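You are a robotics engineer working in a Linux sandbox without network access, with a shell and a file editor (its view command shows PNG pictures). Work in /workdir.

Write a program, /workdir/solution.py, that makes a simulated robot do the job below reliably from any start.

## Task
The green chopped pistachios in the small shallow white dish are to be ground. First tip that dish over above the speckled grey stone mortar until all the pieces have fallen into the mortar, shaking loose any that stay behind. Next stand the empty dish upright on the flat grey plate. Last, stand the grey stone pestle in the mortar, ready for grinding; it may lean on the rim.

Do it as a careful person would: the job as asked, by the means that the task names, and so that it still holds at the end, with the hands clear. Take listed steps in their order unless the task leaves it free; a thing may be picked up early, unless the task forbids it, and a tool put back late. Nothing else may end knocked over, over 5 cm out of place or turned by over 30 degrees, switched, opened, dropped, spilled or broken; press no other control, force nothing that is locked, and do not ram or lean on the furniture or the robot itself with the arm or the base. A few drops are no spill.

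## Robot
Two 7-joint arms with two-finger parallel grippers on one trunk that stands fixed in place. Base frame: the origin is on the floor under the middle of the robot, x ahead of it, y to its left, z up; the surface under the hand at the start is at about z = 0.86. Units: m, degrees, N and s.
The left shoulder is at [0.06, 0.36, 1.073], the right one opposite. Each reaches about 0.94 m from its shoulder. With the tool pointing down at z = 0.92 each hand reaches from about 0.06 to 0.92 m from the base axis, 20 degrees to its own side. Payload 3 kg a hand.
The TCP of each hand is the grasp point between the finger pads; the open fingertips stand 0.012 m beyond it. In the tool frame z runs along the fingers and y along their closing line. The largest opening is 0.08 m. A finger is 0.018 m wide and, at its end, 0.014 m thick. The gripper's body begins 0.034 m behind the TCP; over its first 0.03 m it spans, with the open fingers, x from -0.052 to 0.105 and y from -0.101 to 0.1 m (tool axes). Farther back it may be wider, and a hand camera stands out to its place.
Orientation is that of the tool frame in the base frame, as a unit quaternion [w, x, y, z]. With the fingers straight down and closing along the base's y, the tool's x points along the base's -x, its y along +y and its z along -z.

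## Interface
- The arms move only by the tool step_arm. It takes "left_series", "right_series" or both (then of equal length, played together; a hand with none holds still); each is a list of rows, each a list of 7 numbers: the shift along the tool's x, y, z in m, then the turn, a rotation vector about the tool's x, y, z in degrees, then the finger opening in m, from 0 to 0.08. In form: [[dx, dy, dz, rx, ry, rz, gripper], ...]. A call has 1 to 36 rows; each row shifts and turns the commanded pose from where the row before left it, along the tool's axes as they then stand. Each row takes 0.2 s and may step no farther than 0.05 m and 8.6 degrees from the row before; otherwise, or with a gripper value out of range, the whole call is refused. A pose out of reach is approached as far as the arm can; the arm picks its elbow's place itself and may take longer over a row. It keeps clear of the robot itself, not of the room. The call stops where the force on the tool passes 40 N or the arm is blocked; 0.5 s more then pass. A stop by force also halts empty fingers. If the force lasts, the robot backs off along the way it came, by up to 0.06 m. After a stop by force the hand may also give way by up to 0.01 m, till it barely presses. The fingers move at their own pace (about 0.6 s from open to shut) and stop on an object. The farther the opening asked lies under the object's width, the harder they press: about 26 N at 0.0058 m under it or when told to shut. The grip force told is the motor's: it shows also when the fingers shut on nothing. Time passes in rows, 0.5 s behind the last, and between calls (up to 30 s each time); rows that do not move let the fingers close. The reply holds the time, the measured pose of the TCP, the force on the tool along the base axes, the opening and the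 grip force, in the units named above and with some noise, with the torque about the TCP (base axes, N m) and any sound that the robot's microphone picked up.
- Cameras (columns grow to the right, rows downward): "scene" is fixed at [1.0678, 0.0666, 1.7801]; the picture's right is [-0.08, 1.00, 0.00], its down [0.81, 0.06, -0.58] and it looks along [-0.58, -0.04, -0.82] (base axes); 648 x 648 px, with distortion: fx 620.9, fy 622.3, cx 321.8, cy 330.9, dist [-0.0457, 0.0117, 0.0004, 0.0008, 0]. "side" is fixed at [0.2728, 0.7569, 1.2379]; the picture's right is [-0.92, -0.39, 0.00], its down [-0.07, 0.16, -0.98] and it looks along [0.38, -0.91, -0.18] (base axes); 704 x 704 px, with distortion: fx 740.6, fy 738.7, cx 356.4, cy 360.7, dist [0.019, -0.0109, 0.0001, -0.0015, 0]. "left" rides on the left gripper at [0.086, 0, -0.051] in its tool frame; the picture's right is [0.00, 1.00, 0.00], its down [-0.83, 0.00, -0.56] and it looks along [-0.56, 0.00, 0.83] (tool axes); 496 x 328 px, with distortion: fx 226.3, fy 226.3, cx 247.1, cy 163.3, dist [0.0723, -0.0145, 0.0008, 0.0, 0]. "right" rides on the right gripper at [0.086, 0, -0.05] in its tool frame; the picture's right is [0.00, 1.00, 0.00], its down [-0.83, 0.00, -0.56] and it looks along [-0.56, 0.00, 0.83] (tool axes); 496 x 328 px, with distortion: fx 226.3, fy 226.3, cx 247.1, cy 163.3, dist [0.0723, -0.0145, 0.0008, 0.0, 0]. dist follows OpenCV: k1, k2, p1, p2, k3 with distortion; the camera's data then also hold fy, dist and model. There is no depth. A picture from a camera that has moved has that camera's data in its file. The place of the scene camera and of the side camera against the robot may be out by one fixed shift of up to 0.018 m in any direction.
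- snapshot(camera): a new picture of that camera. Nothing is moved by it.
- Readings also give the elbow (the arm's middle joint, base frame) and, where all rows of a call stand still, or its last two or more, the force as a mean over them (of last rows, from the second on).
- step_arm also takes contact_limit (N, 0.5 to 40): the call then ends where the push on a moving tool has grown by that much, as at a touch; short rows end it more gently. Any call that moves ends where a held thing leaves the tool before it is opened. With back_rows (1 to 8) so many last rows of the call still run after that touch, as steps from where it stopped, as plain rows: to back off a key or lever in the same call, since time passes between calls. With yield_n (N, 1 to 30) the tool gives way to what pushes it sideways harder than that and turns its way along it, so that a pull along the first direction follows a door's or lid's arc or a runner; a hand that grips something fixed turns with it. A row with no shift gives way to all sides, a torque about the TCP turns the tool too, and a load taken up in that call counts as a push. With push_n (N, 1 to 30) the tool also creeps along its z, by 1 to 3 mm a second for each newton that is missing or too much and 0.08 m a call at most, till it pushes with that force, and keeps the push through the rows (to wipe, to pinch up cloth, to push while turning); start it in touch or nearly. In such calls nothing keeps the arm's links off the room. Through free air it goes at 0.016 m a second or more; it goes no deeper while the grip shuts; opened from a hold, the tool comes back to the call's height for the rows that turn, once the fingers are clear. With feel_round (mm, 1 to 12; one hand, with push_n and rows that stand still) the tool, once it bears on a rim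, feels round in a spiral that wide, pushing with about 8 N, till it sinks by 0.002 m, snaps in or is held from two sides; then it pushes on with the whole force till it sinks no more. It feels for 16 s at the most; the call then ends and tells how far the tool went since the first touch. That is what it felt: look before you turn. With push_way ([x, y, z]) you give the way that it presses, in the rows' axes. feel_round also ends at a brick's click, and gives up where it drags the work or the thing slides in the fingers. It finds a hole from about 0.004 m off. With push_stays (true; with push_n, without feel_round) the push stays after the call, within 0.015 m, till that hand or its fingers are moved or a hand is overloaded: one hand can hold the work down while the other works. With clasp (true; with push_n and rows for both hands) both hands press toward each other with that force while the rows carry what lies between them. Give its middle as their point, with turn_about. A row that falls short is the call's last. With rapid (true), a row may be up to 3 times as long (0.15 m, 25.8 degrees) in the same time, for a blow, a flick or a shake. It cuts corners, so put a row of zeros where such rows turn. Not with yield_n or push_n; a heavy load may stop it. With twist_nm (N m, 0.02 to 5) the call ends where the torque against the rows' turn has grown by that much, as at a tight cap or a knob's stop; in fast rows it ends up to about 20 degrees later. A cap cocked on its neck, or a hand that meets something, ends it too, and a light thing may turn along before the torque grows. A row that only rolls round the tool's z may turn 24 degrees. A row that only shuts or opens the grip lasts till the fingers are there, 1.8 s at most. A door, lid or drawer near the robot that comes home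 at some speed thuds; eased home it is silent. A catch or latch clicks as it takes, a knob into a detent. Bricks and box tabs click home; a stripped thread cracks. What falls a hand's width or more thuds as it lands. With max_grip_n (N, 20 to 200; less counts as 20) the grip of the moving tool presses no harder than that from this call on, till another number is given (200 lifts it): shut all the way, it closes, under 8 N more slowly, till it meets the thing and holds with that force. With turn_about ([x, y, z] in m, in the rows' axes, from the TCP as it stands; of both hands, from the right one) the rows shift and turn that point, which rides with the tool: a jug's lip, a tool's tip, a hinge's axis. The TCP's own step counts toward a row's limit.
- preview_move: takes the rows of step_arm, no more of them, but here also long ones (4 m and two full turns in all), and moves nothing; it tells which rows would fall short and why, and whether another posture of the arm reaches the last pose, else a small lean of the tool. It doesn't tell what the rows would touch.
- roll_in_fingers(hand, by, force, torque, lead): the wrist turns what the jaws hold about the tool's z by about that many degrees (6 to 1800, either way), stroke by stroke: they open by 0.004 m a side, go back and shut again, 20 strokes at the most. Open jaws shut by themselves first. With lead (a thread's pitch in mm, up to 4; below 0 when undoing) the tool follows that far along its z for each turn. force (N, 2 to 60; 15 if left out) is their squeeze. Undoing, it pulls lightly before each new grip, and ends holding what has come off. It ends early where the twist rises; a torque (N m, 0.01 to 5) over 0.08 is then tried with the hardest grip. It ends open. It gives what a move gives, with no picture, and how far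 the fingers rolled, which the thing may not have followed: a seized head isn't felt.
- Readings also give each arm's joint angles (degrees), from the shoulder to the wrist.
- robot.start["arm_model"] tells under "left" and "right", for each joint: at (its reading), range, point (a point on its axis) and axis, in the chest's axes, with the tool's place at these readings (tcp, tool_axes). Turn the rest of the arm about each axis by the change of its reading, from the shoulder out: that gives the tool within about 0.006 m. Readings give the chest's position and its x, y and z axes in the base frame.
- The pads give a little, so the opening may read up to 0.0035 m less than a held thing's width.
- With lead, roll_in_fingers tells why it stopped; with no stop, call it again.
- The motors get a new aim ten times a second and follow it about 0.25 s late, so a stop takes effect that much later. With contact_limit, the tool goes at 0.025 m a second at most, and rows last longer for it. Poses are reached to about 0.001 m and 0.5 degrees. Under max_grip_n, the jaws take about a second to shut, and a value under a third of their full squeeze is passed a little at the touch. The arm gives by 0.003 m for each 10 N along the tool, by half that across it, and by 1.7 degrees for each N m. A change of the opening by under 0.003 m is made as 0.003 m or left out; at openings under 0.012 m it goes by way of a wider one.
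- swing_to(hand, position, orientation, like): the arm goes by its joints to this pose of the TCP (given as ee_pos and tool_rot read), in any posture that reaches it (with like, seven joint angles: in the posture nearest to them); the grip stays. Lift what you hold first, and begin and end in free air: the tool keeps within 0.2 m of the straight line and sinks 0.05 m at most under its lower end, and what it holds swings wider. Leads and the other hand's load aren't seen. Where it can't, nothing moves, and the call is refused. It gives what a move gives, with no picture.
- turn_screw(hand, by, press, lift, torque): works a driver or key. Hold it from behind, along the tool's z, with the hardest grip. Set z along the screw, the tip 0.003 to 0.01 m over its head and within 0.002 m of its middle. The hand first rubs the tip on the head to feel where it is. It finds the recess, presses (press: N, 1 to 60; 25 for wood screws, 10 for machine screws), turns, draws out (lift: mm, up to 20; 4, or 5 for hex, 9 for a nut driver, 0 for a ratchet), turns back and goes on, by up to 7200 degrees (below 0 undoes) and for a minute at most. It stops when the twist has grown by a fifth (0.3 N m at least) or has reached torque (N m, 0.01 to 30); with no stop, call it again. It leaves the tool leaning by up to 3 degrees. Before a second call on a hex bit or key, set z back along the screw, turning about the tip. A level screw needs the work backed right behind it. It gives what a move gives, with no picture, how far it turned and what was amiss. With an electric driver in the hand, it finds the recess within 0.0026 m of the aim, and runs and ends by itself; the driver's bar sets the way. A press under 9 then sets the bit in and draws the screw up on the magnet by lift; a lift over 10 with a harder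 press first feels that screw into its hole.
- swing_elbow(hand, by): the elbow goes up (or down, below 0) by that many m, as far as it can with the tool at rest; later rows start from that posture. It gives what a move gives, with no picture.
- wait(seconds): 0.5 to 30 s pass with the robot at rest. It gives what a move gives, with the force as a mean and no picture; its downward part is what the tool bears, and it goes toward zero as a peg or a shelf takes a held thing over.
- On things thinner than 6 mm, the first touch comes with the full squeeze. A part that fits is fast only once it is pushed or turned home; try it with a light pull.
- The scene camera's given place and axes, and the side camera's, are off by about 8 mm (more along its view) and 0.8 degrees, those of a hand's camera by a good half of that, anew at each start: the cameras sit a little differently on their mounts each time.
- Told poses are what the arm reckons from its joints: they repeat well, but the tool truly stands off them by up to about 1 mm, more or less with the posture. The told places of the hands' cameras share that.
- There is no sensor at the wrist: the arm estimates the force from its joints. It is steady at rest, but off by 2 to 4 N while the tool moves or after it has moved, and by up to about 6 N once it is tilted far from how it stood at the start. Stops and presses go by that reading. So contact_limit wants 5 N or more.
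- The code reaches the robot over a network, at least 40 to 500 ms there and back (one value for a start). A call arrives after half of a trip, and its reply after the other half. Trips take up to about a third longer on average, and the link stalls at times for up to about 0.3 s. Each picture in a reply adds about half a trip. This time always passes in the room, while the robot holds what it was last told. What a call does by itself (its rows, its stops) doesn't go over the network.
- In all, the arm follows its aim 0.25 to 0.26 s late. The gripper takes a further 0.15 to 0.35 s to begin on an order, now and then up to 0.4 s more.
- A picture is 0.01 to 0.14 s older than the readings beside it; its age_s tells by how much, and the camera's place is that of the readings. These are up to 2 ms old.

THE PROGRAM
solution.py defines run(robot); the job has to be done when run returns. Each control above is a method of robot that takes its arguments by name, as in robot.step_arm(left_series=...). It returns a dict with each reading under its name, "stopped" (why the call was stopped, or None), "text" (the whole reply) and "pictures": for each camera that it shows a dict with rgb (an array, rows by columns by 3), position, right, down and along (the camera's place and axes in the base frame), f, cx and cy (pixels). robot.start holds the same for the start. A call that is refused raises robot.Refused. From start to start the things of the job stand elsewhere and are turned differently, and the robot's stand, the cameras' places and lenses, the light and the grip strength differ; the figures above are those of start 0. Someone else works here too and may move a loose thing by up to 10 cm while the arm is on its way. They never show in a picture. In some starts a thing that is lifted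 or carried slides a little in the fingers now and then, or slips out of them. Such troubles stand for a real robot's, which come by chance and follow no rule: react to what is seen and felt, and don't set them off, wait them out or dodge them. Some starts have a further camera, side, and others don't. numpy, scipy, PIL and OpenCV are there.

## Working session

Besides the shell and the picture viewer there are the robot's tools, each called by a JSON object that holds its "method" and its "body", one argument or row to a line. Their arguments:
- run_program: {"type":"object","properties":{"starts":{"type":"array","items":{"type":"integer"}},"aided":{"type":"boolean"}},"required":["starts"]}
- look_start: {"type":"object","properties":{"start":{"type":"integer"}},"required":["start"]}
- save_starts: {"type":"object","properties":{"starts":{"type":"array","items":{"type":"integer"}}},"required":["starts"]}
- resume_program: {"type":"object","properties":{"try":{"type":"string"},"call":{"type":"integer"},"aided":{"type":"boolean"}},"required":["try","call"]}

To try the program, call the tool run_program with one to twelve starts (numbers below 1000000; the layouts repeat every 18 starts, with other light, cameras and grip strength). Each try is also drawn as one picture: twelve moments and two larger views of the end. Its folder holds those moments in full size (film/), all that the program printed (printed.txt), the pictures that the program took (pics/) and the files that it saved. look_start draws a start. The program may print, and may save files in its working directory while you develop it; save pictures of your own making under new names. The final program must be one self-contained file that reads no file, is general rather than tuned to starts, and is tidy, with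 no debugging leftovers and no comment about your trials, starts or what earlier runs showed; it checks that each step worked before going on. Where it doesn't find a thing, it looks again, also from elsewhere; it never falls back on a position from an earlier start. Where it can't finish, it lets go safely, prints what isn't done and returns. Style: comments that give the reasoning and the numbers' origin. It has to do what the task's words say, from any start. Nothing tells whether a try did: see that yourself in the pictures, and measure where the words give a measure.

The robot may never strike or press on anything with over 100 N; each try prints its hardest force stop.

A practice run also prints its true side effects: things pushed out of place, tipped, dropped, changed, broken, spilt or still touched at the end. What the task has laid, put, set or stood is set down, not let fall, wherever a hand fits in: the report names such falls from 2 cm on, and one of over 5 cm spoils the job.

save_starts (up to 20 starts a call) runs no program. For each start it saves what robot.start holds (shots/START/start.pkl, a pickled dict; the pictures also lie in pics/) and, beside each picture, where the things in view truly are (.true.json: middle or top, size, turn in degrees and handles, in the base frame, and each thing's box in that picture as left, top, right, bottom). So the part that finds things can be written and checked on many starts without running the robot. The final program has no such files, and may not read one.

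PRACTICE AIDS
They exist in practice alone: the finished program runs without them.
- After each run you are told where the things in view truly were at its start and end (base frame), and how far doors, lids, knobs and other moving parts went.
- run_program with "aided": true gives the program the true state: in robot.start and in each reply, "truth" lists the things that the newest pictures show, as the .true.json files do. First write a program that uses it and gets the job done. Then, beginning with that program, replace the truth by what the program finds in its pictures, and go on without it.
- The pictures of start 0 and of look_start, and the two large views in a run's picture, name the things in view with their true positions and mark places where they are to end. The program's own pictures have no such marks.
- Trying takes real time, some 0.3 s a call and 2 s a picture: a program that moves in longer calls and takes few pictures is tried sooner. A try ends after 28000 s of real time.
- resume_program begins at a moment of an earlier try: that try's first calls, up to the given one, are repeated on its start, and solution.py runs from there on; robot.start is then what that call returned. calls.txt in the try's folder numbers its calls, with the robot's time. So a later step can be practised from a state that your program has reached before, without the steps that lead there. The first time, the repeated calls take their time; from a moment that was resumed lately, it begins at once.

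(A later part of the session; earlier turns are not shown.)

{"method": "run_program", "body": {
  "starts": [7,56,83,6],
  "aided": true
}}

```text
start 7: the program ran to its end; ended at 870 s after 661 calls; force stops 0; side effects: spilled 4 ml or g; something was spilt; picture: runs/040_start7/film.png
truly, at the start (base frame, m): dish of chopped pistachios middle [0.764, 0.158, 0.875], turned 7.0 degrees; mortar middle [0.6, 0.083, 0.905], turned 178.0 degrees; side plate middle [0.593, -0.269, 0.87], turned 72.0 degrees; pestle middle [0.859, 0.324, 0.879], turned 24.0 degrees; mortar top [0.6, 0.083, 0.884], turned 178.0 degrees
truly, at the end (base frame, m): dish of chopped pistachios middle [0.762, 0.161, 0.875], turned -11.0 degrees; mortar middle [0.6, 0.083, 0.905], turned 178.0 degrees; side plate middle [0.593, -0.269, 0.87], turned 72.0 degrees; pestle middle [0.859, 0.324, 0.879], turned 24.0 degrees; ramekin of semolina middle [0.92, 0.11, 0.883], turned -90.0 degrees; utensil drawer middle [0.663, -0.04, 0.742], slid to 0.0 (shut 0.0, open 0.34); ramekin of gram flour middle [1.04, 0.12, 0.883], turned -90.0 degrees; pinch bowl middle [0.863, -0.111, 0.881], turned -90.0 degrees; fluted ramekin middle [0.937, -0.08, 0.879], turned -90.0 degrees; kitchen scale tare button middle [1.084, 0.245, 0.879], slid to -0.0 (shut 0.0, open 0.002); small bowl middle [1.03, -0.105, 0.888], turned -90.0 degrees; kitchen scale middle [1.17, 0.3, 0.869], turned -90.0 degrees
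truly, parts that move: kitchen scale tare button slides from 0 (shut) to 2 (open) mm: -0 at the start, -0 to -0 on the way, -0 at the end; utensil drawer slides from 0 (shut) to 340 (open) mm: 0 at the start, 0 to 0 on the way, 0 at the end
27 -1.7s:w4.3,z0,t0 0.0s:w9.0,z17,t28 1.1s:w3.7,z7,t0
55 -1.7s:w3.4,z0,t0 0.0s:w7.4,z20,t21 1.1s:w2.5,z12,t3
105 -1.5s:w2.8,z0,t0 0.0s:w7.7,z20,t24 1.1s:w2.2,z9,t1
141 -1.6s:w4.3,z0,t1 0.0s:w5.6,z11,t7 1.1s:w3.7,z7,t1
150 lifts 19 events

start 56: the program ran to its end; ended at 929 s after 653 calls; force stops 0; side effects: spilled 4 ml or g; something was spilt; picture: runs/040_start56/film.png
truly, at the start (base frame, m): dish of chopped pistachios middle [0.871, 0.272, 0.875], turned 4.0 degrees; mortar middle [0.602, 0.093, 0.905], turned 108.0 degrees; side plate middle [0.652, -0.226, 0.87], turned -101.0 degrees; pestle middle [0.581, 0.333, 0.879], turned -28.0 degrees; mortar top [0.602, 0.093, 0.884], turned 108.0 degrees
truly, at the end (base frame, m): dish of chopped pistachios middle [0.871, 0.272, 0.875], turned 1.0 degrees; mortar middle [0.602, 0.093, 0.905], turned 108.0 degrees; side plate middle [0.652, -0.226, 0.87], turned -101.0 degrees; pestle middle [0.581, 0.333, 0.879], turned -28.0 degrees; mortar top [0.602, 0.093, 0.884], turned 108.0 degrees; ramekin of semolina middle [0.97, 0.11, 0.883], turned -90.0 degrees; ramekin of gram flour middle [1.09, 0.12, 0.883], turned -90.0 degrees; kitchen scale tare button middle [1.134, 0.245, 0.879], slid to -0.0 (shut 0.0, open 0.002); utensil drawer middle [0.713, -0.04, 0.742], slid to 0.0 (shut 0.0, open 0.34); fluted ramekin middle [0.987, -0.08, 0.879], turned -90.0 degrees; pinch bowl middle [0.913, -0.111, 0.881], turned -90.0 degrees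; kitchen scale middle [1.22, 0.3, 0.869], turned -90.0 degrees; bowl of flour middle [1.25, 0.13, 0.894], turned -90.0 degrees; small bowl middle [1.081, -0.105, 0.888], turned -90.0 degrees
truly, parts that move: kitchen scale tare button slides from 0 (shut) to 2 (open) mm: -0 at the start, -0 to -0 on the way, -0 at the end; utensil drawer slides from 0 (shut) to 340 (open) mm: 0 at the start, 0 to 0 on the way, 0 at the end
46 -1.7s:w4.2,z-0,t1 0.0s:w9.0,z18,t27 1.2s:w3.9,z6,t1
108 -1.7s:w4.2,z1,t0 0.0s:w9.2,z18,t25 1.2s:w3.6,z7,t2
150 lifts 13 events

start 83: the program ran to its end; ended at 901 s after 672 calls; force stops 0; side effects: something was spilt; picture: runs/040_start83/film.png
truly, at the start (base frame, m): dish of chopped pistachios middle [0.861, 0.221, 0.875], turned -135.0 degrees; mortar middle [0.686, 0.021, 0.905], turned 170.0 degrees; side plate middle [0.611, -0.3, 0.87], turned 88.0 degrees; pestle middle [0.692, 0.172, 0.879], turned 168.0 degrees; mortar top [0.686, 0.021, 0.884], turned 170.0 degrees; pinch bowl middle [0.863, -0.161, 0.881], turned -90.0 degrees
truly, at the end (base frame, m): dish of chopped pistachios middle [0.854, 0.222, 0.875], turned -119.0 degrees; mortar middle [0.686, 0.021, 0.905], turned 170.0 degrees; side plate middle [0.611, -0.3, 0.87], turned 88.0 degrees; pestle middle [0.692, 0.172, 0.879], turned 168.0 degrees; mortar top [0.686, 0.021, 0.884], turned 170.0 degrees; ramekin of semolina middle [0.92, 0.06, 0.883], turned -90.0 degrees; kitchen scale tare button middle [1.084, 0.195, 0.879], slid to -0.0 (shut 0.0, open 0.002); ramekin of gram flour middle [1.04, 0.07, 0.883], turned -90.0 degrees; kitchen scale middle [1.17, 0.25, 0.869], turned -90.0 degrees; fluted ramekin middle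 [0.937, -0.13, 0.879], turned -90.0 degrees; pinch bowl middle [0.863, -0.161, 0.881], turned -90.0 degrees; bowl of flour middle [1.2, 0.08, 0.894], turned -90.0 degrees
truly, parts that move: kitchen scale tare button slides from 0 (shut) to 2 (open) mm: -0 at the start, -0 to -0 on the way, -0 at the end
38 -1.6s:w2.9,z-0,t0 0.0s:w4.6,z15,t20 1.1s:w2.2,z7,t1
117 -1.6s:w2.5,z0,t0 0.0s:w7.9,z18,t25 1.1s:w2.1,z7,t0
121 -1.6s:w2.5,z0,t0 0.0s:w7.9,z18,t28 1.1s:w2.2,z5,t1
150 lifts 20 events

start 6: the program ran to its end; ended at 1190 s after 652 calls; force stops 0; side effects: spilled 4 ml or g; something was spilt; picture: runs/040_start6/film.png
truly, at the start (base frame, m): dish of chopped pistachios middle [0.819, 0.074, 0.875], turned -20.0 degrees; mortar middle [0.638, 0.018, 0.905], turned 175.0 degrees; side plate middle [0.605, -0.3, 0.87], turned -173.0 degrees; pestle middle [0.876, 0.247, 0.879], turned -159.0 degrees; mortar top [0.638, 0.018, 0.884], turned 175.0 degrees
truly, at the end (base frame, m): dish of chopped pistachios middle [0.818, 0.075, 0.875], turned 20.0 degrees; mortar middle [0.638, 0.018, 0.905], turned 175.0 degrees; side plate middle [0.605, -0.3, 0.87], turned -173.0 degrees; pestle middle [0.876, 0.247, 0.879], turned -159.0 degrees; mortar top [0.638, 0.018, 0.884], turned 175.0 degrees; ramekin of semolina middle [0.97, 0.11, 0.883], turned -90.0 degrees; utensil drawer middle [0.713, -0.04, 0.742], slid to 0.0 (shut 0.0, open 0.34); pinch bowl middle [0.913, -0.111, 0.881], turned -90.0 degrees; fluted ramekin middle [0.987, -0.08, 0.879], turned -90.0 degrees; ramekin of gram flour middle [1.09, 0.12, 0.883], turned -90.0 degrees; small bowl middle [1.08, -0.105, 0.888], turned -90.0 degrees; mixing bowl middle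 [0.95, -0.3, 0.919], turned -90.0 degrees
truly, parts that move: utensil drawer slides from 0 (shut) to 340 (open) mm: 0 at the start, 0 to 0 on the way, 0 at the end; kitchen scale tare button slides from 0 (shut) to 2 (open) mm: -0 at the start, -0 to -0 on the way, -0 at the end
99 -2.2s:w3.6,z0,t0 0.0s:w4.6,z11,t8 1.6s:w3.2,z6,t1
150 lifts 14 events
```

```bash
cd /workdir; ls; cat build.sh; wc -l src/*
```

```text
build.sh
crops.py
dev
pics
runs
shots
solution.py
src
start0
summ.py
#!/bin/bash
# build.sh final | log | truth
cd /workdir; cat src/*.py > solution.py
[ "$1" = log ] && sed "s/USE_TRUTH_FLAG/False/; s/DROP_FLAG/${DROP:-0}/g" dev/aid.py >> solution.py
[ "$1" = truth ] && sed "s/USE_TRUTH_FLAG/True/; s/DROP_FLAG/${DROP:-0}/g" dev/aid.py >> solution.py
python3 -c "import ast;ast.parse(open('solution.py').read())"; wc -l solution.py
  160 src/a_head.py
  414 src/b_vision.py
  206 src/c_arm.py
  127 src/d_paths.py
  614 src/e_job.py
 1521 total
```

```bash
cd /workdir; cat src/a_head.py src/b_vision.py
```

```text
"""Tip the pistachios into the mortar, stand the dish on the plate, stand the pestle in the mortar.

The things are found by fitting their known shapes to the pictures.  Every move is chosen among many
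candidates by a model of the arm, and every step is checked by sight or touch before the next begins.
Lengths are in m, angles in degrees, places in the base frame unless said otherwise.
"""
import contextlib
import copy
import itertools
from functools import cached_property
from typing import Callable, NamedTuple

import cv2
import numpy as np
from numpy.linalg import inv, norm
from scipy import ndimage
from scipy.spatial.distance import cdist
from scipy.spatial.transform import Rotation

# ---------------------------------------------------------------- the things, as measured in pictures

TABLE = 0.86                                    # height of the table top, from the robot's data
AREA = ((0.35, 1.10), (-0.62, 0.62))            # x and y range of the table top that the hands reach
DISH_R, DISH_H = 0.0413, 0.0295                 # crest of the dish's rim: radius, height over its foot
DISH_RINGS = np.array([(0.0420, 0.0), (0.0425, -0.001), (0.0405, -0.0095), (0.0355, -0.0185), (0.025, -0.0295)])
DISH_WALL = 16                                  # the upper wall leans outward by this much
MORTAR_R, MORTAR_H, MORTAR_BORE = 0.065, 0.090, 0.049
MORTAR_FLOOR = 0.024                            # inner floor over the table
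MORTAR_RINGS = np.array([(0.064, 0.0875), (0.065, 0.078), (0.0632, 0.058), (0.0557, 0.036), (0.041, 0.002)])
PLATE_R, PLATE_H, PLATE_FLOOR = 0.0995, 0.019, 0.006
# The pestle is 0.151 long.  As a chain of balls: (distance from the middle of its bulb, radius).
PESTLE_BALLS = np.array([(0.000, 0.0190), (0.009, 0.0193), (0.021, 0.0180), (0.033, 0.0160), (0.045, 0.0143),
                         (0.057, 0.0135), (0.069, 0.0135), (0.081, 0.0138), (0.093, 0.0142), (0.105, 0.0146),
                         (0.118, 0.0143)])
BULB = 0.0195                                   # height of the bulb's middle over what it rests on
PESTLE_MIDDLE, PESTLE_BALANCE = 0.0565, 0.048   # from the bulb to half its length, and to where it balances
PESTLE_KNOB = 0.122                             # from the bulb to the thickest place of the thin end
PESTLE_SLOPE = 2.4                              # a lying pestle's axis dips so much toward the thin end

PAD = (0.009, 0.0108, -0.0042, 0.0095)          # a dark finger pad: half width, z of its tip and back, thickness

X, Y, UP = np.eye(3)


# ---------------------------------------------------------------- geometry

def unit(v):
    return v / np.maximum(norm(v, axis=-1, keepdims=True), 1e-9)


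def dot(a, b):
    return np.sum(a * b, axis=-1, keepdims=True)


def heading(angle):
    """Level unit vector(s) at this angle from the base's x."""
    a = np.radians(angle)
    return np.stack([np.cos(a), np.sin(a), np.zeros_like(a)], -1)


def bearing(v):
    return np.degrees(np.arctan2(v[..., 1], v[..., 0]))


def turn(axis, angle):
    """Rotation matrix (or matrices) about an axis, by Rodrigues' formula."""
    cross = np.cross(np.eye(3), unit(np.asarray(axis, float))[..., None, :])
    angle = np.radians(angle)[..., None, None]
    return np.eye(3) + np.sin(angle) * cross + (1 - np.cos(angle)) * (cross @ cross)


def angle_between(a, b):
    return np.degrees(np.arccos(np.clip(dot(unit(a), unit(b))[..., 0], -1, 1)))


def on_table(xy, height=0.0):
    xy = np.asarray(xy, float)[..., :2]
    return np.concatenate([xy, np.full(xy.shape[:-1] + (1,), TABLE + height)], -1)


def apart(a, b):
    """Level distance."""
    return norm(np.asarray(a)[..., :2] - np.asarray(b)[..., :2], axis=-1)


def lattice(*axes):
    return np.stack(np.meshgrid(*axes, indexing='ij'), -1).reshape(-1, len(axes))


def ramp(x, zero, one):
    return np.clip((x - zero) / (one - zero), 0, 1)


def pose(rotation=np.eye(3), position=(0.0, 0.0, 0.0)):
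    """4 x 4 transform(s); the arguments broadcast."""
    matrix = np.zeros(np.broadcast_shapes(np.shape(rotation)[:-2], np.shape(position)[:-1]) + (4, 4))
    matrix[..., :3, :3], matrix[..., :3, 3], matrix[..., 3, 3] = rotation, position, 1
    return matrix


def shift(position):
    return pose(position=position)


def spin(axis, angle):
    return pose(turn(axis, angle))


def carried(transform, points):
    """Points (n x 3) as moved by the transform(s)."""
    return points @ np.swapaxes(transform[..., :3, :3], -1, -2) + transform[..., None, :3, 3]


def rotation_vector(matrix):
    return Rotation.from_matrix(matrix[..., :3, :3]).as_rotvec(degrees=True)


def between(start, end, fractions):
    """Poses on the straight way from one pose to another."""
    fractions = np.asarray(fractions)[:, None]
    turned = Rotation.from_rotvec(fractions * rotation_vector(inv(start) @ end), degrees=True).as_matrix()
    return pose(start[:3, :3] @ turned, start[:3, 3] + fractions * (end - start)[:3, 3])


def twist(matrix):
    """The part of a rotation that is about the z axis."""
    return np.degrees(np.arctan2(matrix[..., 1, 0] - matrix[..., 0, 1], matrix[..., 0, 0] + matrix[..., 1, 1]))


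def combine(*choices):
    """All products that take one transform from each choice."""
    products = np.eye(4)[None]
    for choice in choices:
        products = (products[:, None] @ np.reshape(choice, (-1, 4, 4))).reshape(-1, 4, 4)
    return products


# Each thing has a frame.  Mortar and plate: at the middle of the foot.  Dish: at the middle of the rim, with x
# away from the grip.  Pestle: in the bulb, with x along the shaft.  At rest they lie so over their spot:
RESTING = {'mortar': pose(), 'plate': pose(), 'dish': shift(UP * DISH_H),
           'pestle': shift([-PESTLE_MIDDLE, 0, BULB]) @ spin(Y, PESTLE_SLOPE)}
# Upright cylinders that enclose them: (x, y, z of the top, radius).
COLUMNS = {'mortar': np.array([(0, 0, MORTAR_H, MORTAR_R)]), 'plate': np.array([(0, 0, PLATE_H, PLATE_R)]),
           'dish': np.array([(0, 0, 0, DISH_R + 0.001)]), 'pestle': PESTLE_BALLS @ [(1, 0, 0, 0), (0, 0, 1, 1)]}
DEPTHS = {'mortar': MORTAR_H, 'plate': PLATE_H, 'dish': DISH_H, 'pestle': 2 * BULB}


def hull(name, place):
    """Points round a thing's columns, whose hull covers it."""
    tops, radii = COLUMNS[name][:, :3], COLUMNS[name][:, 3]
    rings = (tops[:, None] + heading(np.arange(0.0, 360, 30)) * (radii[:, None, None] + 0.006)).reshape(-1, 3)
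    return carried(place, np.concatenate([rings + UP * 0.004, rings - UP * (DEPTHS[name] + 0.004)]))


def leaning(lean):
    """The pestle in the mortar's frame: bulb on the floor, and shaft so far off plumb against the edge of the bore."""
    angle = np.radians(lean)
    height = MORTAR_FLOOR + BULB
    offset = MORTAR_BORE - (MORTAR_H - height) * np.tan(angle) - PESTLE_BALLS[:, 1].min() / np.cos(angle)
    return pose(turn(Y, np.subtract(lean, 90)), np.multiply.outer(offset, X) + UP * height)

# ---------------------------------------------------------------- pictures

SCATTER = heading(np.arange(24) * 137.5) * np.sqrt(np.linspace(0.02, 1, 24))[:, None]      # spread over a unit disc


def blur(image, sigma):
    return cv2.GaussianBlur(image, (0, 0), sigma)


class View:
    """A picture with its camera, and the maps that the shape fits sample.

    Brightness and colour are taken as logarithms, so that differences are ratios and hold in any light.
    """

    def __init__(self, picture, shift=0.0):
        self.eye = np.array(picture['position'], float) + shift
        self.axes = np.array([picture['right'], picture['down'], picture['along']], float)
        self.focal = np.array([picture['f'], picture.get('fy', picture['f'])])
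        self.centre = np.array([picture['cx'], picture['cy']])
        self.dist = picture.get('dist', np.zeros(5))
        self.rgb = picture['rgb'].astype(np.float32)
        self.clear = np.ones(self.rgb.shape[:2], np.uint8)
        self.needed = 0.85

    def project(self, points):
        """Pixels (column, row) of points; those behind or far beside the camera land outside the picture."""
        local = (points - self.eye) @ self.axes.T
        x, y = np.moveaxis(local[..., :2] / np.maximum(local[..., 2:], 1e-4), -1, 0)
        k1, k2, p1, p2, k3 = self.dist
        r2 = np.minimum(x * x + y * y, 2.5)       # the lens polynomial holds only about as far as the corners
        gain = 1 + r2 * (k1 + r2 * (k2 + r2 * k3))
        bent = np.stack([x * gain + 2 * p1 * x * y + p2 * (r2 + 2 * np.minimum(x * x, r2)),
                         y * gain + 2 * p2 * x * y + p1 * (r2 + 2 * np.minimum(y * y, r2))], -1)
        bent[(x * x + y * y > 2.5) | (local[..., 2] < 0.01)] = -9
        return bent * self.focal + self.centre

    def sample(self, points, *maps):
        """For each point: whether it is in clear view, and the value of each map there."""
        where = np.moveaxis(self.project(points), -1, 0)[::-1]
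        seen = ndimage.map_coordinates(self.clear, where, order=0) > 0
        return [seen] + [ndimage.map_coordinates(m, where, order=1) for m in maps]

    def hide(self, corners):
        """Leave out what the convex body with these corners covers."""
        pixels = self.project(corners)
        pixels = pixels[np.abs(pixels - self.centre).max(1) < 8 * self.focal[0]]
        if len(pixels) > 2:
            cv2.fillConvexPoly(self.clear, cv2.convexHull(np.round(pixels).astype(np.int32)), 0)

    def hide_balls(self, centres, radii):
        for outline in circle(self, centres, unit(centres - self.eye), radii[:, None, None] * 1.1, 12)[0]:
            self.hide(outline)

    def without(self, bodies, needed):
        """A copy with convex bodies left out, in which this share of a shape has to show."""
        view = copy.copy(self)
        view.clear, view.needed = self.clear.copy(), needed
        for corners in bodies:
            view.hide(corners)
        return view

    def through(self, rim, needed):
        """A copy of just what shows through an opening."""
        view = self.without([rim], needed)
        view.clear = self.clear - view.clear
        return view

    def share(self, values, seen):
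        """Mean over the points in view; a shape of which too little shows counts for less."""
        return np.sum(values * seen, -1) / np.maximum(seen.sum(-1), self.needed * seen.shape[-1])

    def pixel(self, points):
        """Size of a pixel at these points."""
        return norm(points - self.eye, axis=-1, keepdims=True) / self.focal[0]

    @cached_property
    def raw(self):
        return np.log(self.rgb.mean(2) + 20)       # the offset keeps the grain of dark parts small

    @cached_property
    def light(self):
        return blur(self.raw, 0.8)

    @cached_property
    def even(self):
        """Brightness with the speckle evened out and the edges kept."""
        return blur(cv2.medianBlur(self.raw, 5), 0.6)

    @cached_property
    def tint(self):
        """log(green/red) and log(green/blue), against the picture's bright, pale parts (marble, robot)."""
        red, green, blue = np.moveaxis(np.log(blur(self.rgb, 1.0) + 12), -1, 0)
        tint = np.stack([green - red, green - blue])
        pale = (self.light > np.percentile(self.light, 70)) & (np.abs(tint).max(0) < 0.3)
        return tint - (np.median(tint[:, pale], axis=1)[:, None, None] if pale.any() else 0)

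    @cached_property
    def grey(self):
        return ramp(np.abs(self.tint).max(0), 0.24, 0.14)

    @cached_property
    def green(self):
        """Pistachio colour: yellowish green, unlike both the pure green ramekin and the yellow foods."""
        over_red, over_blue = self.tint
        return ramp(over_blue, 0.15, 0.3) * ramp(over_red, 0.0, 0.06) * ramp(over_red / np.maximum(over_blue, 0.1), 0.8, 0.55)

    @cached_property
    def speckle(self):
        """Contrast of light and dark specks side by side, which no edge or shadow has, less the camera's grain."""
        size = np.clip(0.009 * self.focal[0] / max(self.eye[2] - TABLE - MORTAR_H, 0.05), 7, 21)      # specks are up to 0.009 m wide
        fine, window = blur(self.raw, 0.7), np.ones((int(size) | 1,) * 2, np.uint8)
        specks = np.minimum(*[blur(cv2.morphologyEx(fine, kind, window), 1.5) for kind in (cv2.MORPH_TOPHAT, cv2.MORPH_BLACKHAT)])
        level = np.exp(self.even)
        return np.maximum(specks - 1.5 * np.median(specks * level) / level, 0)

    @cached_property
    def stone(self):
        return ramp(self.speckle, 0.004, 0.02) * self.grey

    @cached_property
    def plain(self):
        """Grey or white surface without edges; the median passes over the marble's thin veins."""
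        detail = cv2.medianBlur(np.abs(self.light - blur(self.raw, 2.5)), 5)
        return ramp(detail, 0.022, 0.010) * self.grey


def climb(score, guess, step, rounds):
    """Maximise score(candidates, coarseness) on ever finer lattices; coarseness halves from 1."""
    guess, step = np.array(guess, float), np.array(step, float)
    offsets = lattice(*[range(-2, 3) if len(guess) <= 3 else range(-1, 2)] * len(guess))
    offsets = offsets[np.argsort(np.abs(offsets).sum(1), kind='stable')]      # a tie stays put
    for coarse in 0.5 ** np.arange(rounds):
        for _ in range(4):
            candidates = guess + offsets * step * coarse
            values = score(candidates, coarse)
            guess = candidates[values.argmax()]
            if np.abs(offsets[values.argmax()]).max() < np.abs(offsets).max():
                break
    return guess, values.max()


def search(score, candidates, step, rounds, tries=3, spacing=0.04):
    """Climb from the best few candidates that lie apart; gives the best fit and its score."""
    values = np.concatenate([score(part, 1.0) for part in np.array_split(candidates, len(candidates) // 2000 + 1)])
    fits = []
    for _ in range(tries):
        best = candidates[values.argmax()]
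        fits.append(climb(score, best, step, rounds))
        values[apart(candidates, best) < spacing] = -np.inf
    return max(fits, key=lambda fit: fit[1])


def places(step, near=None, within=0.13):
    """Lattice of (x, y) over the whole table, or round a place as far as a thing may have been moved."""
    if near is None:
        return lattice(*[np.arange(low, high, step) for low, high in AREA])
    span = np.arange(-within, within + step / 2, step)
    return np.asarray(near)[:2] + lattice(span, span)


def across(view, points, normals, width, *maps):
    """Each map's values a width (at least 1.3 pixels) inside and outside an outline."""
    reach = normals * np.maximum(width, 1.3 * view.pixel(points))
    inner, outer = view.sample(points - reach, *maps), view.sample(points + reach, *maps)
    return [inner[0] & outer[0]] + inner[1:] + outer[1:]


def step_across(view, points, normals, width, image):
    """The sharp part of the rise in brightness outward; the even slope of a soft shadow cancels."""
    seen, inner, outer = across(view, points, normals, width, image)
    seen_far, far_inner, far_outer = across(view, points, 2.5 * normals, width, image)
    return seen & seen_far, (outer - inner) - (far_outer - far_inner) / 2.5


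def circle(view, centres, axes, radius, count):
    """Points of circles, with their outward normals as the camera sees them."""
    first = unit(np.cross(axes, [0.6, 0.8, 0.01]))[..., None, :]
    second = np.cross(axes[..., None, :], first)
    angle = np.linspace(0, 2 * np.pi, count, endpoint=False)[:, None]
    spokes = np.cos(angle) * first + np.sin(angle) * second
    points = centres[:, None] + radius * spokes
    normals = unit(np.cross(points - view.eye, np.cross(axes[..., None, :], spokes)))
    return points, normals * np.sign(dot(normals, spokes))


def stone_score(view, points, normals, core, width):
    """How well speckled stone fills an outline, with bright marble round it."""
    seen, stone, light = view.sample(core, view.stone, view.even)
    filled = view.share(stone, seen)
    shade = np.sum(light * seen, 1, keepdims=True) / np.maximum(seen.sum(1, keepdims=True), 1)
    seen, stone, grey, light = view.sample(points + normals * (width + 4 * view.pixel(points)), view.stone, view.grey, view.even)
    free = view.share((1 - stone) * grey * ramp(light - shade, -0.3, 0.1), seen)
    return filled * free


def stone_evidence(view, points, normals, core, width):
    """Signs for an outline less signs against it, so that nothing is gained by sliding it into or out of view.

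    The speckle tells the stone from its shadow; the sharp edge helps where a far camera blurs the speckle away.
    """
    seen, inner, outer = across(view, points + 0.0025 * normals, 2 * normals, width, view.speckle)
    signs = seen * ((inner - outer) / (inner + outer + 0.01) - 0.3)
    seen, rise = step_across(view, points, normals, width, view.even)
    signs += 0.6 * seen * np.tanh(rise / 0.12)
    seen, stone = view.sample(core, view.stone)
    return signs.mean(1) + np.mean(seen * (stone - 0.5), 1) + 0.5 * stone_score(view, points, normals, core, width)


def round_outline(view, poses, rings, count):
    """Points and normals of the outline of a round thing, given as rings (radius, height), and points inside it."""
    origin, axis = poses[:, None, :3, 3], poses[:, None, :3, 2]
    sight = unit(origin + axis * rings[:, 1].mean() - view.eye)
    side = unit(np.cross(sight, axis) + 1e-6)
    angle = np.linspace(0.05, 2 * np.pi + 0.05, count, endpoint=False)[:, None]
    normals = np.cos(angle) * side + np.sin(angle) * np.cross(side, sight)
    for _ in range(2):
        # The outline in each direction is the ring that reaches out farthest; the second pass adds perspective.
        radial = normals - axis * dot(normals, axis)
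        ring = rings[np.argmax(norm(radial, axis=-1, keepdims=True) * rings[:, 0] + dot(normals, axis) * rings[:, 1], -1)]
        points = origin + unit(radial) * ring[..., :1] + axis * ring[..., 1:]
        ray = unit(points - view.eye)
        normals = unit(normals - ray * dot(normals, ray))
    middle = points.mean(1, keepdims=True)
    return points, normals, middle + (points - middle) * np.resize([0.8, 0.6, 0.8, 0.3], count)[:, None]


def mortar_outline(view, xy, count):
    return round_outline(view, shift(on_table(xy)), MORTAR_RINGS, count)


def find_mortar(view, near):
    def edges(xy, coarse):
        """The outline but for the foot, which is lost in shadow, and the edge of the dark bore."""
        points, normals, _ = mortar_outline(view, xy, 72)
        seen, rise = step_across(view, points, normals, 0.004 * coarse + 0.001, view.even)
        outline = np.tanh(rise / 0.15) * seen * (points[..., 2] > TABLE + 0.05)
        points, normals = circle(view, on_table(xy, MORTAR_H), UP, 0.0525, 72)
        seen, rise = step_across(view, points, normals, 0.004 * coarse + 0.001, view.even)
        on_rim = view.sample(points + 0.005 * normals, view.stone)[1]
        return np.mean(outline + 0.6 * on_rim * np.tanh(rise / 0.15) * seen, 1)

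    xy, _ = search(lambda xy, coarse: stone_evidence(view, *mortar_outline(view, xy, 36), 0.005 * coarse), places(0.016, near), (0.008, 0.008), 2)
    xy, edge = search(edges, places(0.004, xy, 0.048), (0.002, 0.002), 4, spacing=0.01)
    return shift(on_table(xy)), min(stone_score(view, *mortar_outline(view, xy[None], 36), 0.003)[0] / 0.42, edge / 0.18)


def find_plate(view, near):
    def edges(xy, coarse):
        """Toward the camera the plate's shadow may be darker than the plate."""
        points, normals = circle(view, on_table(xy, PLATE_H), UP, PLATE_R, 90)
        seen, rise = step_across(view, points, normals, 0.002 * coarse + 0.001, view.light)
        return view.share(np.tanh(np.where(normals[..., 2] < -0.3, np.abs(rise) / 2, rise) / 0.06), seen)

    def filling(xy, coarse):
        """An evenly grey disc, darker than the marble beyond its shadow."""
        centres = on_table(xy, PLATE_H)
        points, normals = circle(view, centres, UP, PLATE_R, 36)
        seen, grey, inner = view.sample(points - (points - centres[:, None]) * np.resize([0.1, 0.1, 0.4], 36)[:, None], view.grey, view.light)
        shade = np.sum(inner * seen, 1, keepdims=True) / np.maximum(seen.sum(1, keepdims=True), 1)
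        even = view.share(ramp(np.abs(inner - shade), 0.35, 0.15) * grey, seen)
        seen, grey, outer = view.sample(points + normals * 0.016, view.grey, view.light)
        return even * view.share(ramp(outer - shade, 0.1, 0.25) * grey, seen)

    xy, _ = search(filling, places(0.012, near), (0.006, 0.006), 1)
    xy, edge = search(edges, places(0.003, xy, 0.036), (0.002, 0.002), 4, tries=1)
    return shift(on_table(xy)), filling(xy[None], 0.4)[0] * edge / 0.36


def pestle_outline(view, poses):
    """Points and normals of the pestle's outline, and points inside it."""
    balls = carried(poses, np.outer(PESTLE_BALLS[:, 0], X))
    side = unit(np.cross(poses[:, None, :3, 0], balls - view.eye))
    lengthwise = unit(np.cross(balls - view.eye, side))
    angle = np.radians(np.linspace(-65, 65, 7))[:, None]
    thick_cap = np.sin(angle) * side[:, :1] - np.cos(angle) * lengthwise[:, :1]
    thin_cap = np.sin(angle) * side[:, -1:] + np.cos(angle) * lengthwise[:, -1:]
    normals = np.concatenate([side, -side, thick_cap, thin_cap], 1)
    ball = list(range(len(PESTLE_BALLS))) * 2 + [0] * len(angle) + [-1] * len(angle)
    spokes = normals * PESTLE_BALLS[ball, 1:]
    return balls[:, ball] + spokes, normals, balls[:, ball] + 0.45 * spokes


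def pestle_evidence(view, poses, coarse):
    return stone_evidence(view, *pestle_outline(view, poses), 0.003 * coarse)


def pestle_score(view, poses):
    return stone_score(view, *pestle_outline(view, poses), 0.002) / 0.7


def find_pestle(view, near, last, on_end):
    """The pestle on the table.  Its bulb is blunt, so once it has been raised it may also stand there on end."""
    def lying(fits):
        return pose(turn(UP, fits[:, 2]), on_table(fits)) @ RESTING['pestle']

    def upright(fits):
        return pose(turn(Y, -90), on_table(fits, BULB))

    def rate(poses):
        return lambda fits, coarse: pestle_evidence(view, poses(fits), coarse)

    spots = places(0.008, near)
    seen, stone = view.sample(on_table(spots, BULB), view.stone)
    spots = spots[seen & (stone > 0.4)]
    if not len(spots):
        return pose(), 0.0
    angles, step = np.arange(0.0, 180, 12), (0.004, 0.004, 5)
    fit, _ = search(rate(lying), np.column_stack([np.repeat(spots, len(angles), 0), np.tile(angles, len(spots))]), step, 2)
    poses = lying(np.array([climb(rate(lying), fit + [0, 0, about], step, 4)[0] for about in (0, 180)]))
    if on_end:
        poses = np.concatenate([poses, upright(search(rate(upright), spots, step[:2], 4)[0][None])])
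    # Its shadow may pass for the bulb; so if both ends fit about alike, it is taken to point as it last did.
    best = np.argmax(pestle_evidence(view, poses, 1 / 8) + 0.025 * poses[:, :3, 0] @ last[:3, 0])
    return poses[best], pestle_score(view, poses)[best]


def find_pestle_in_mortar(view, mortar):
    """The pestle leaning in the mortar.  The end that sticks out helps to place it, but is no proof, since a pestle
    that lies behind the mortar looks the same.  The proof is the light shaft against the dark bore."""
    outside = view.without([hull('mortar', mortar)], 0.15)
    inside = view.through(carried(mortar, heading(np.arange(0.0, 360, 10)) * MORTAR_BORE + UP * MORTAR_H), 0.25)
    light = blur(view.raw, max(0.002 / view.pixel(mortar[:3, 3] + UP * MORTAR_H)[0], 0.8))

    def poses(fits):
        return mortar @ spin(UP, fits[:, 0]) @ leaning(fits[:, 1].clip(5, 52))

    def against_bore(poses):
        balls = carried(poses, np.outer(PESTLE_BALLS[:, 0], X))
        side = unit(np.cross(poses[:, None, :3, 0], balls - view.eye)) * PESTLE_BALLS[:, 1:]
        seen, level = inside.sample(balls + np.multiply.outer([-1.4, -0.5, 0.5, 1.4], side), light)
        return inside.share(np.minimum(level[1] - level[0], level[2] - level[3]).clip(-0.8, 0.8), seen.all(0))

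    fit, _ = search(lambda fits, coarse: pestle_evidence(outside, poses(fits), coarse) + 0.8 * against_bore(poses(fits)),
                    lattice(np.arange(0.0, 360, 8), np.arange(8.0, 53, 4)), (4, 2), 3, spacing=20)
    return poses(fit[None])[0], against_bore(poses(fit[None]))[0] / 0.35


def find_dish(view, near, filled, base):
    """The upright dish, standing so high over the table.  Bowls have rims too, but no pistachios in them."""
    def heap(xy, _):
        seen, green = view.sample(on_table(xy, base + 0.011)[:, None] + 0.026 * SCATTER, view.green)
        seen_round, grey = view.sample(on_table(xy, base + DISH_H)[:, None] + heading(np.arange(0.0, 360, 20)) * 0.046, view.grey)
        return view.share(green, seen) * view.share(grey, seen_round)

    def rim(xy, coarse):
        """A line that is brighter than both the shaded inner wall and what lies outside."""
        centres = on_table(xy, base + DISH_H)
        points, normals = circle(view, centres, UP, DISH_R - 0.0006, 48)
        seen, inner, outer = across(view, points, normals, 0.002 * coarse + 0.0025 + view.pixel(points), view.light)
        _, crest, grey = view.sample(points, view.light, view.grey)
        line = view.share((np.tanh((crest - inner) / 0.05) + np.tanh((crest - outer) / 0.05)) / 2 * grey, seen)
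        if filled:
            return line
        seen, inside, grey = view.sample(centres[:, None] + 0.033 * SCATTER, view.light, view.grey)
        return line * view.share(ramp(np.abs(inside - np.median(crest, 1, keepdims=True)), 0.45, 0.3) * grey, seen)

    if not filled:
        xy, line = search(rim, places(0.003, near), (0.001, 0.001), 3, spacing=0.006)
        return shift(on_table(xy, base + DISH_H)), line / 0.38
    xy, green = search(heap, places(0.01, near), (0.005, 0.005), 2)
    xy, line = search(rim, places(0.002, xy, 0.024), (0.001, 0.001), 3, spacing=0.006)
    return shift(on_table(xy, base + DISH_H)), min(green / 0.4, line / 0.3)


def fit_held_dish(view, tool, as_taken):
    """The dish's pose in the tool frame: it may have slid along or across the pads, or tilted about the pinch."""
    def poses(fits):
        return shift(fits[:, :2] @ [X, UP]) @ spin(Y, fits[:, 2]) @ as_taken

    def edges(fits, coarse):
        """The outline, against any background, and the rim's edge over the darker inside."""
        placed, width = tool @ poses(fits), 0.001 * coarse + 0.0006
        seen, rise = step_across(view, *round_outline(view, placed, DISH_RINGS, 60)[:2], width, view.light)
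        outline = np.mean(np.tanh(np.abs(rise) / 0.1) * seen, 1)
        seen, rise = step_across(view, *circle(view, placed[:, :3, 3], placed[:, :3, 2], DISH_R - 0.002, 60), width, view.light)
        return outline + np.mean(np.tanh(rise / 0.1) * seen, 1) - 0.015 * np.abs(fits[:, 2])

    guesses = lattice(np.linspace(-0.008, 0.008, 9), np.linspace(-0.004, 0.012, 11), [-6, 0, 6])
    return poses(search(edges, guesses, (0.001, 0.001, 2), 3, spacing=0.002)[0][None])[0]


def fit_held_pestle(view, tool, as_taken):
    """The pestle's pose in the tool frame: it may have swung more or less than planned, though rarely by much."""
    angles = np.arange(-66.0, 31, 2)
    poses = as_taken @ shift(X * PESTLE_KNOB) @ spin(Y, -angles) @ shift(X * -PESTLE_KNOB)
    return poses[np.argmax(pestle_evidence(view, tool @ poses, 0.4) + 0.7 * pestle_score(view, tool @ poses) - 0.1 * np.sqrt(np.abs(angles) / 5))]


def green_area(view, dish):
    """How much pistachio colour shows through the dish's rim, in square mm."""
    inside = view.through(carried(dish, heading(np.arange(0.0, 360, 10)) * (DISH_R - 0.002)), 1)
    return np.sum(view.green * inside.clear) * (1000 * view.pixel(dish[:3, 3])[0]) ** 2


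def camera_shift(view, tool, opening):
    """How far a hand's camera sits off its told place, in tool axes, from where it sees the dark finger pads.

    The pads are 0.1 m from the lens, so they show a shift well, and the camera's small turn hardly matters.
    """
    x, tip, back, thick = PAD
    edges = [((x, 0.003, tip), (x, thick - 0.001, tip), (1, 0, 1)), ((-x, 0.003, back), (-x, thick - 0.001, back), (-1, 0, -1)),
             ((x, thick, tip), (x, thick, back), (0, 1, 0)), ((x, thick, back), (-x, thick, back), (0, 1, 0))]
    points = np.concatenate([np.linspace(a, b, 9)[1:-1] for a, b, _ in edges]) + [0, opening / 2, 0]
    normals = np.repeat([unit(np.array(n, float)) for _, _, n in edges], 7, 0)
    points = carried(tool, np.concatenate([points, points * [1, -1, 1]]))
    normals = np.concatenate([normals, normals * [1, -1, 1]]) @ tool[:3, :3].T

    def score(shifts, coarse):
        seen, inner, outer = across(view, points - (shifts @ tool[:3, :3].T)[:, None], normals, 0.002 * coarse, view.light)
        return view.share(np.tanh((outer - inner) / 0.5), seen)

    return search(score, lattice(*[np.arange(-0.012, 0.0121, 0.002)] * 3), (0.001,) * 3, 4, spacing=0.004)[0]
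```

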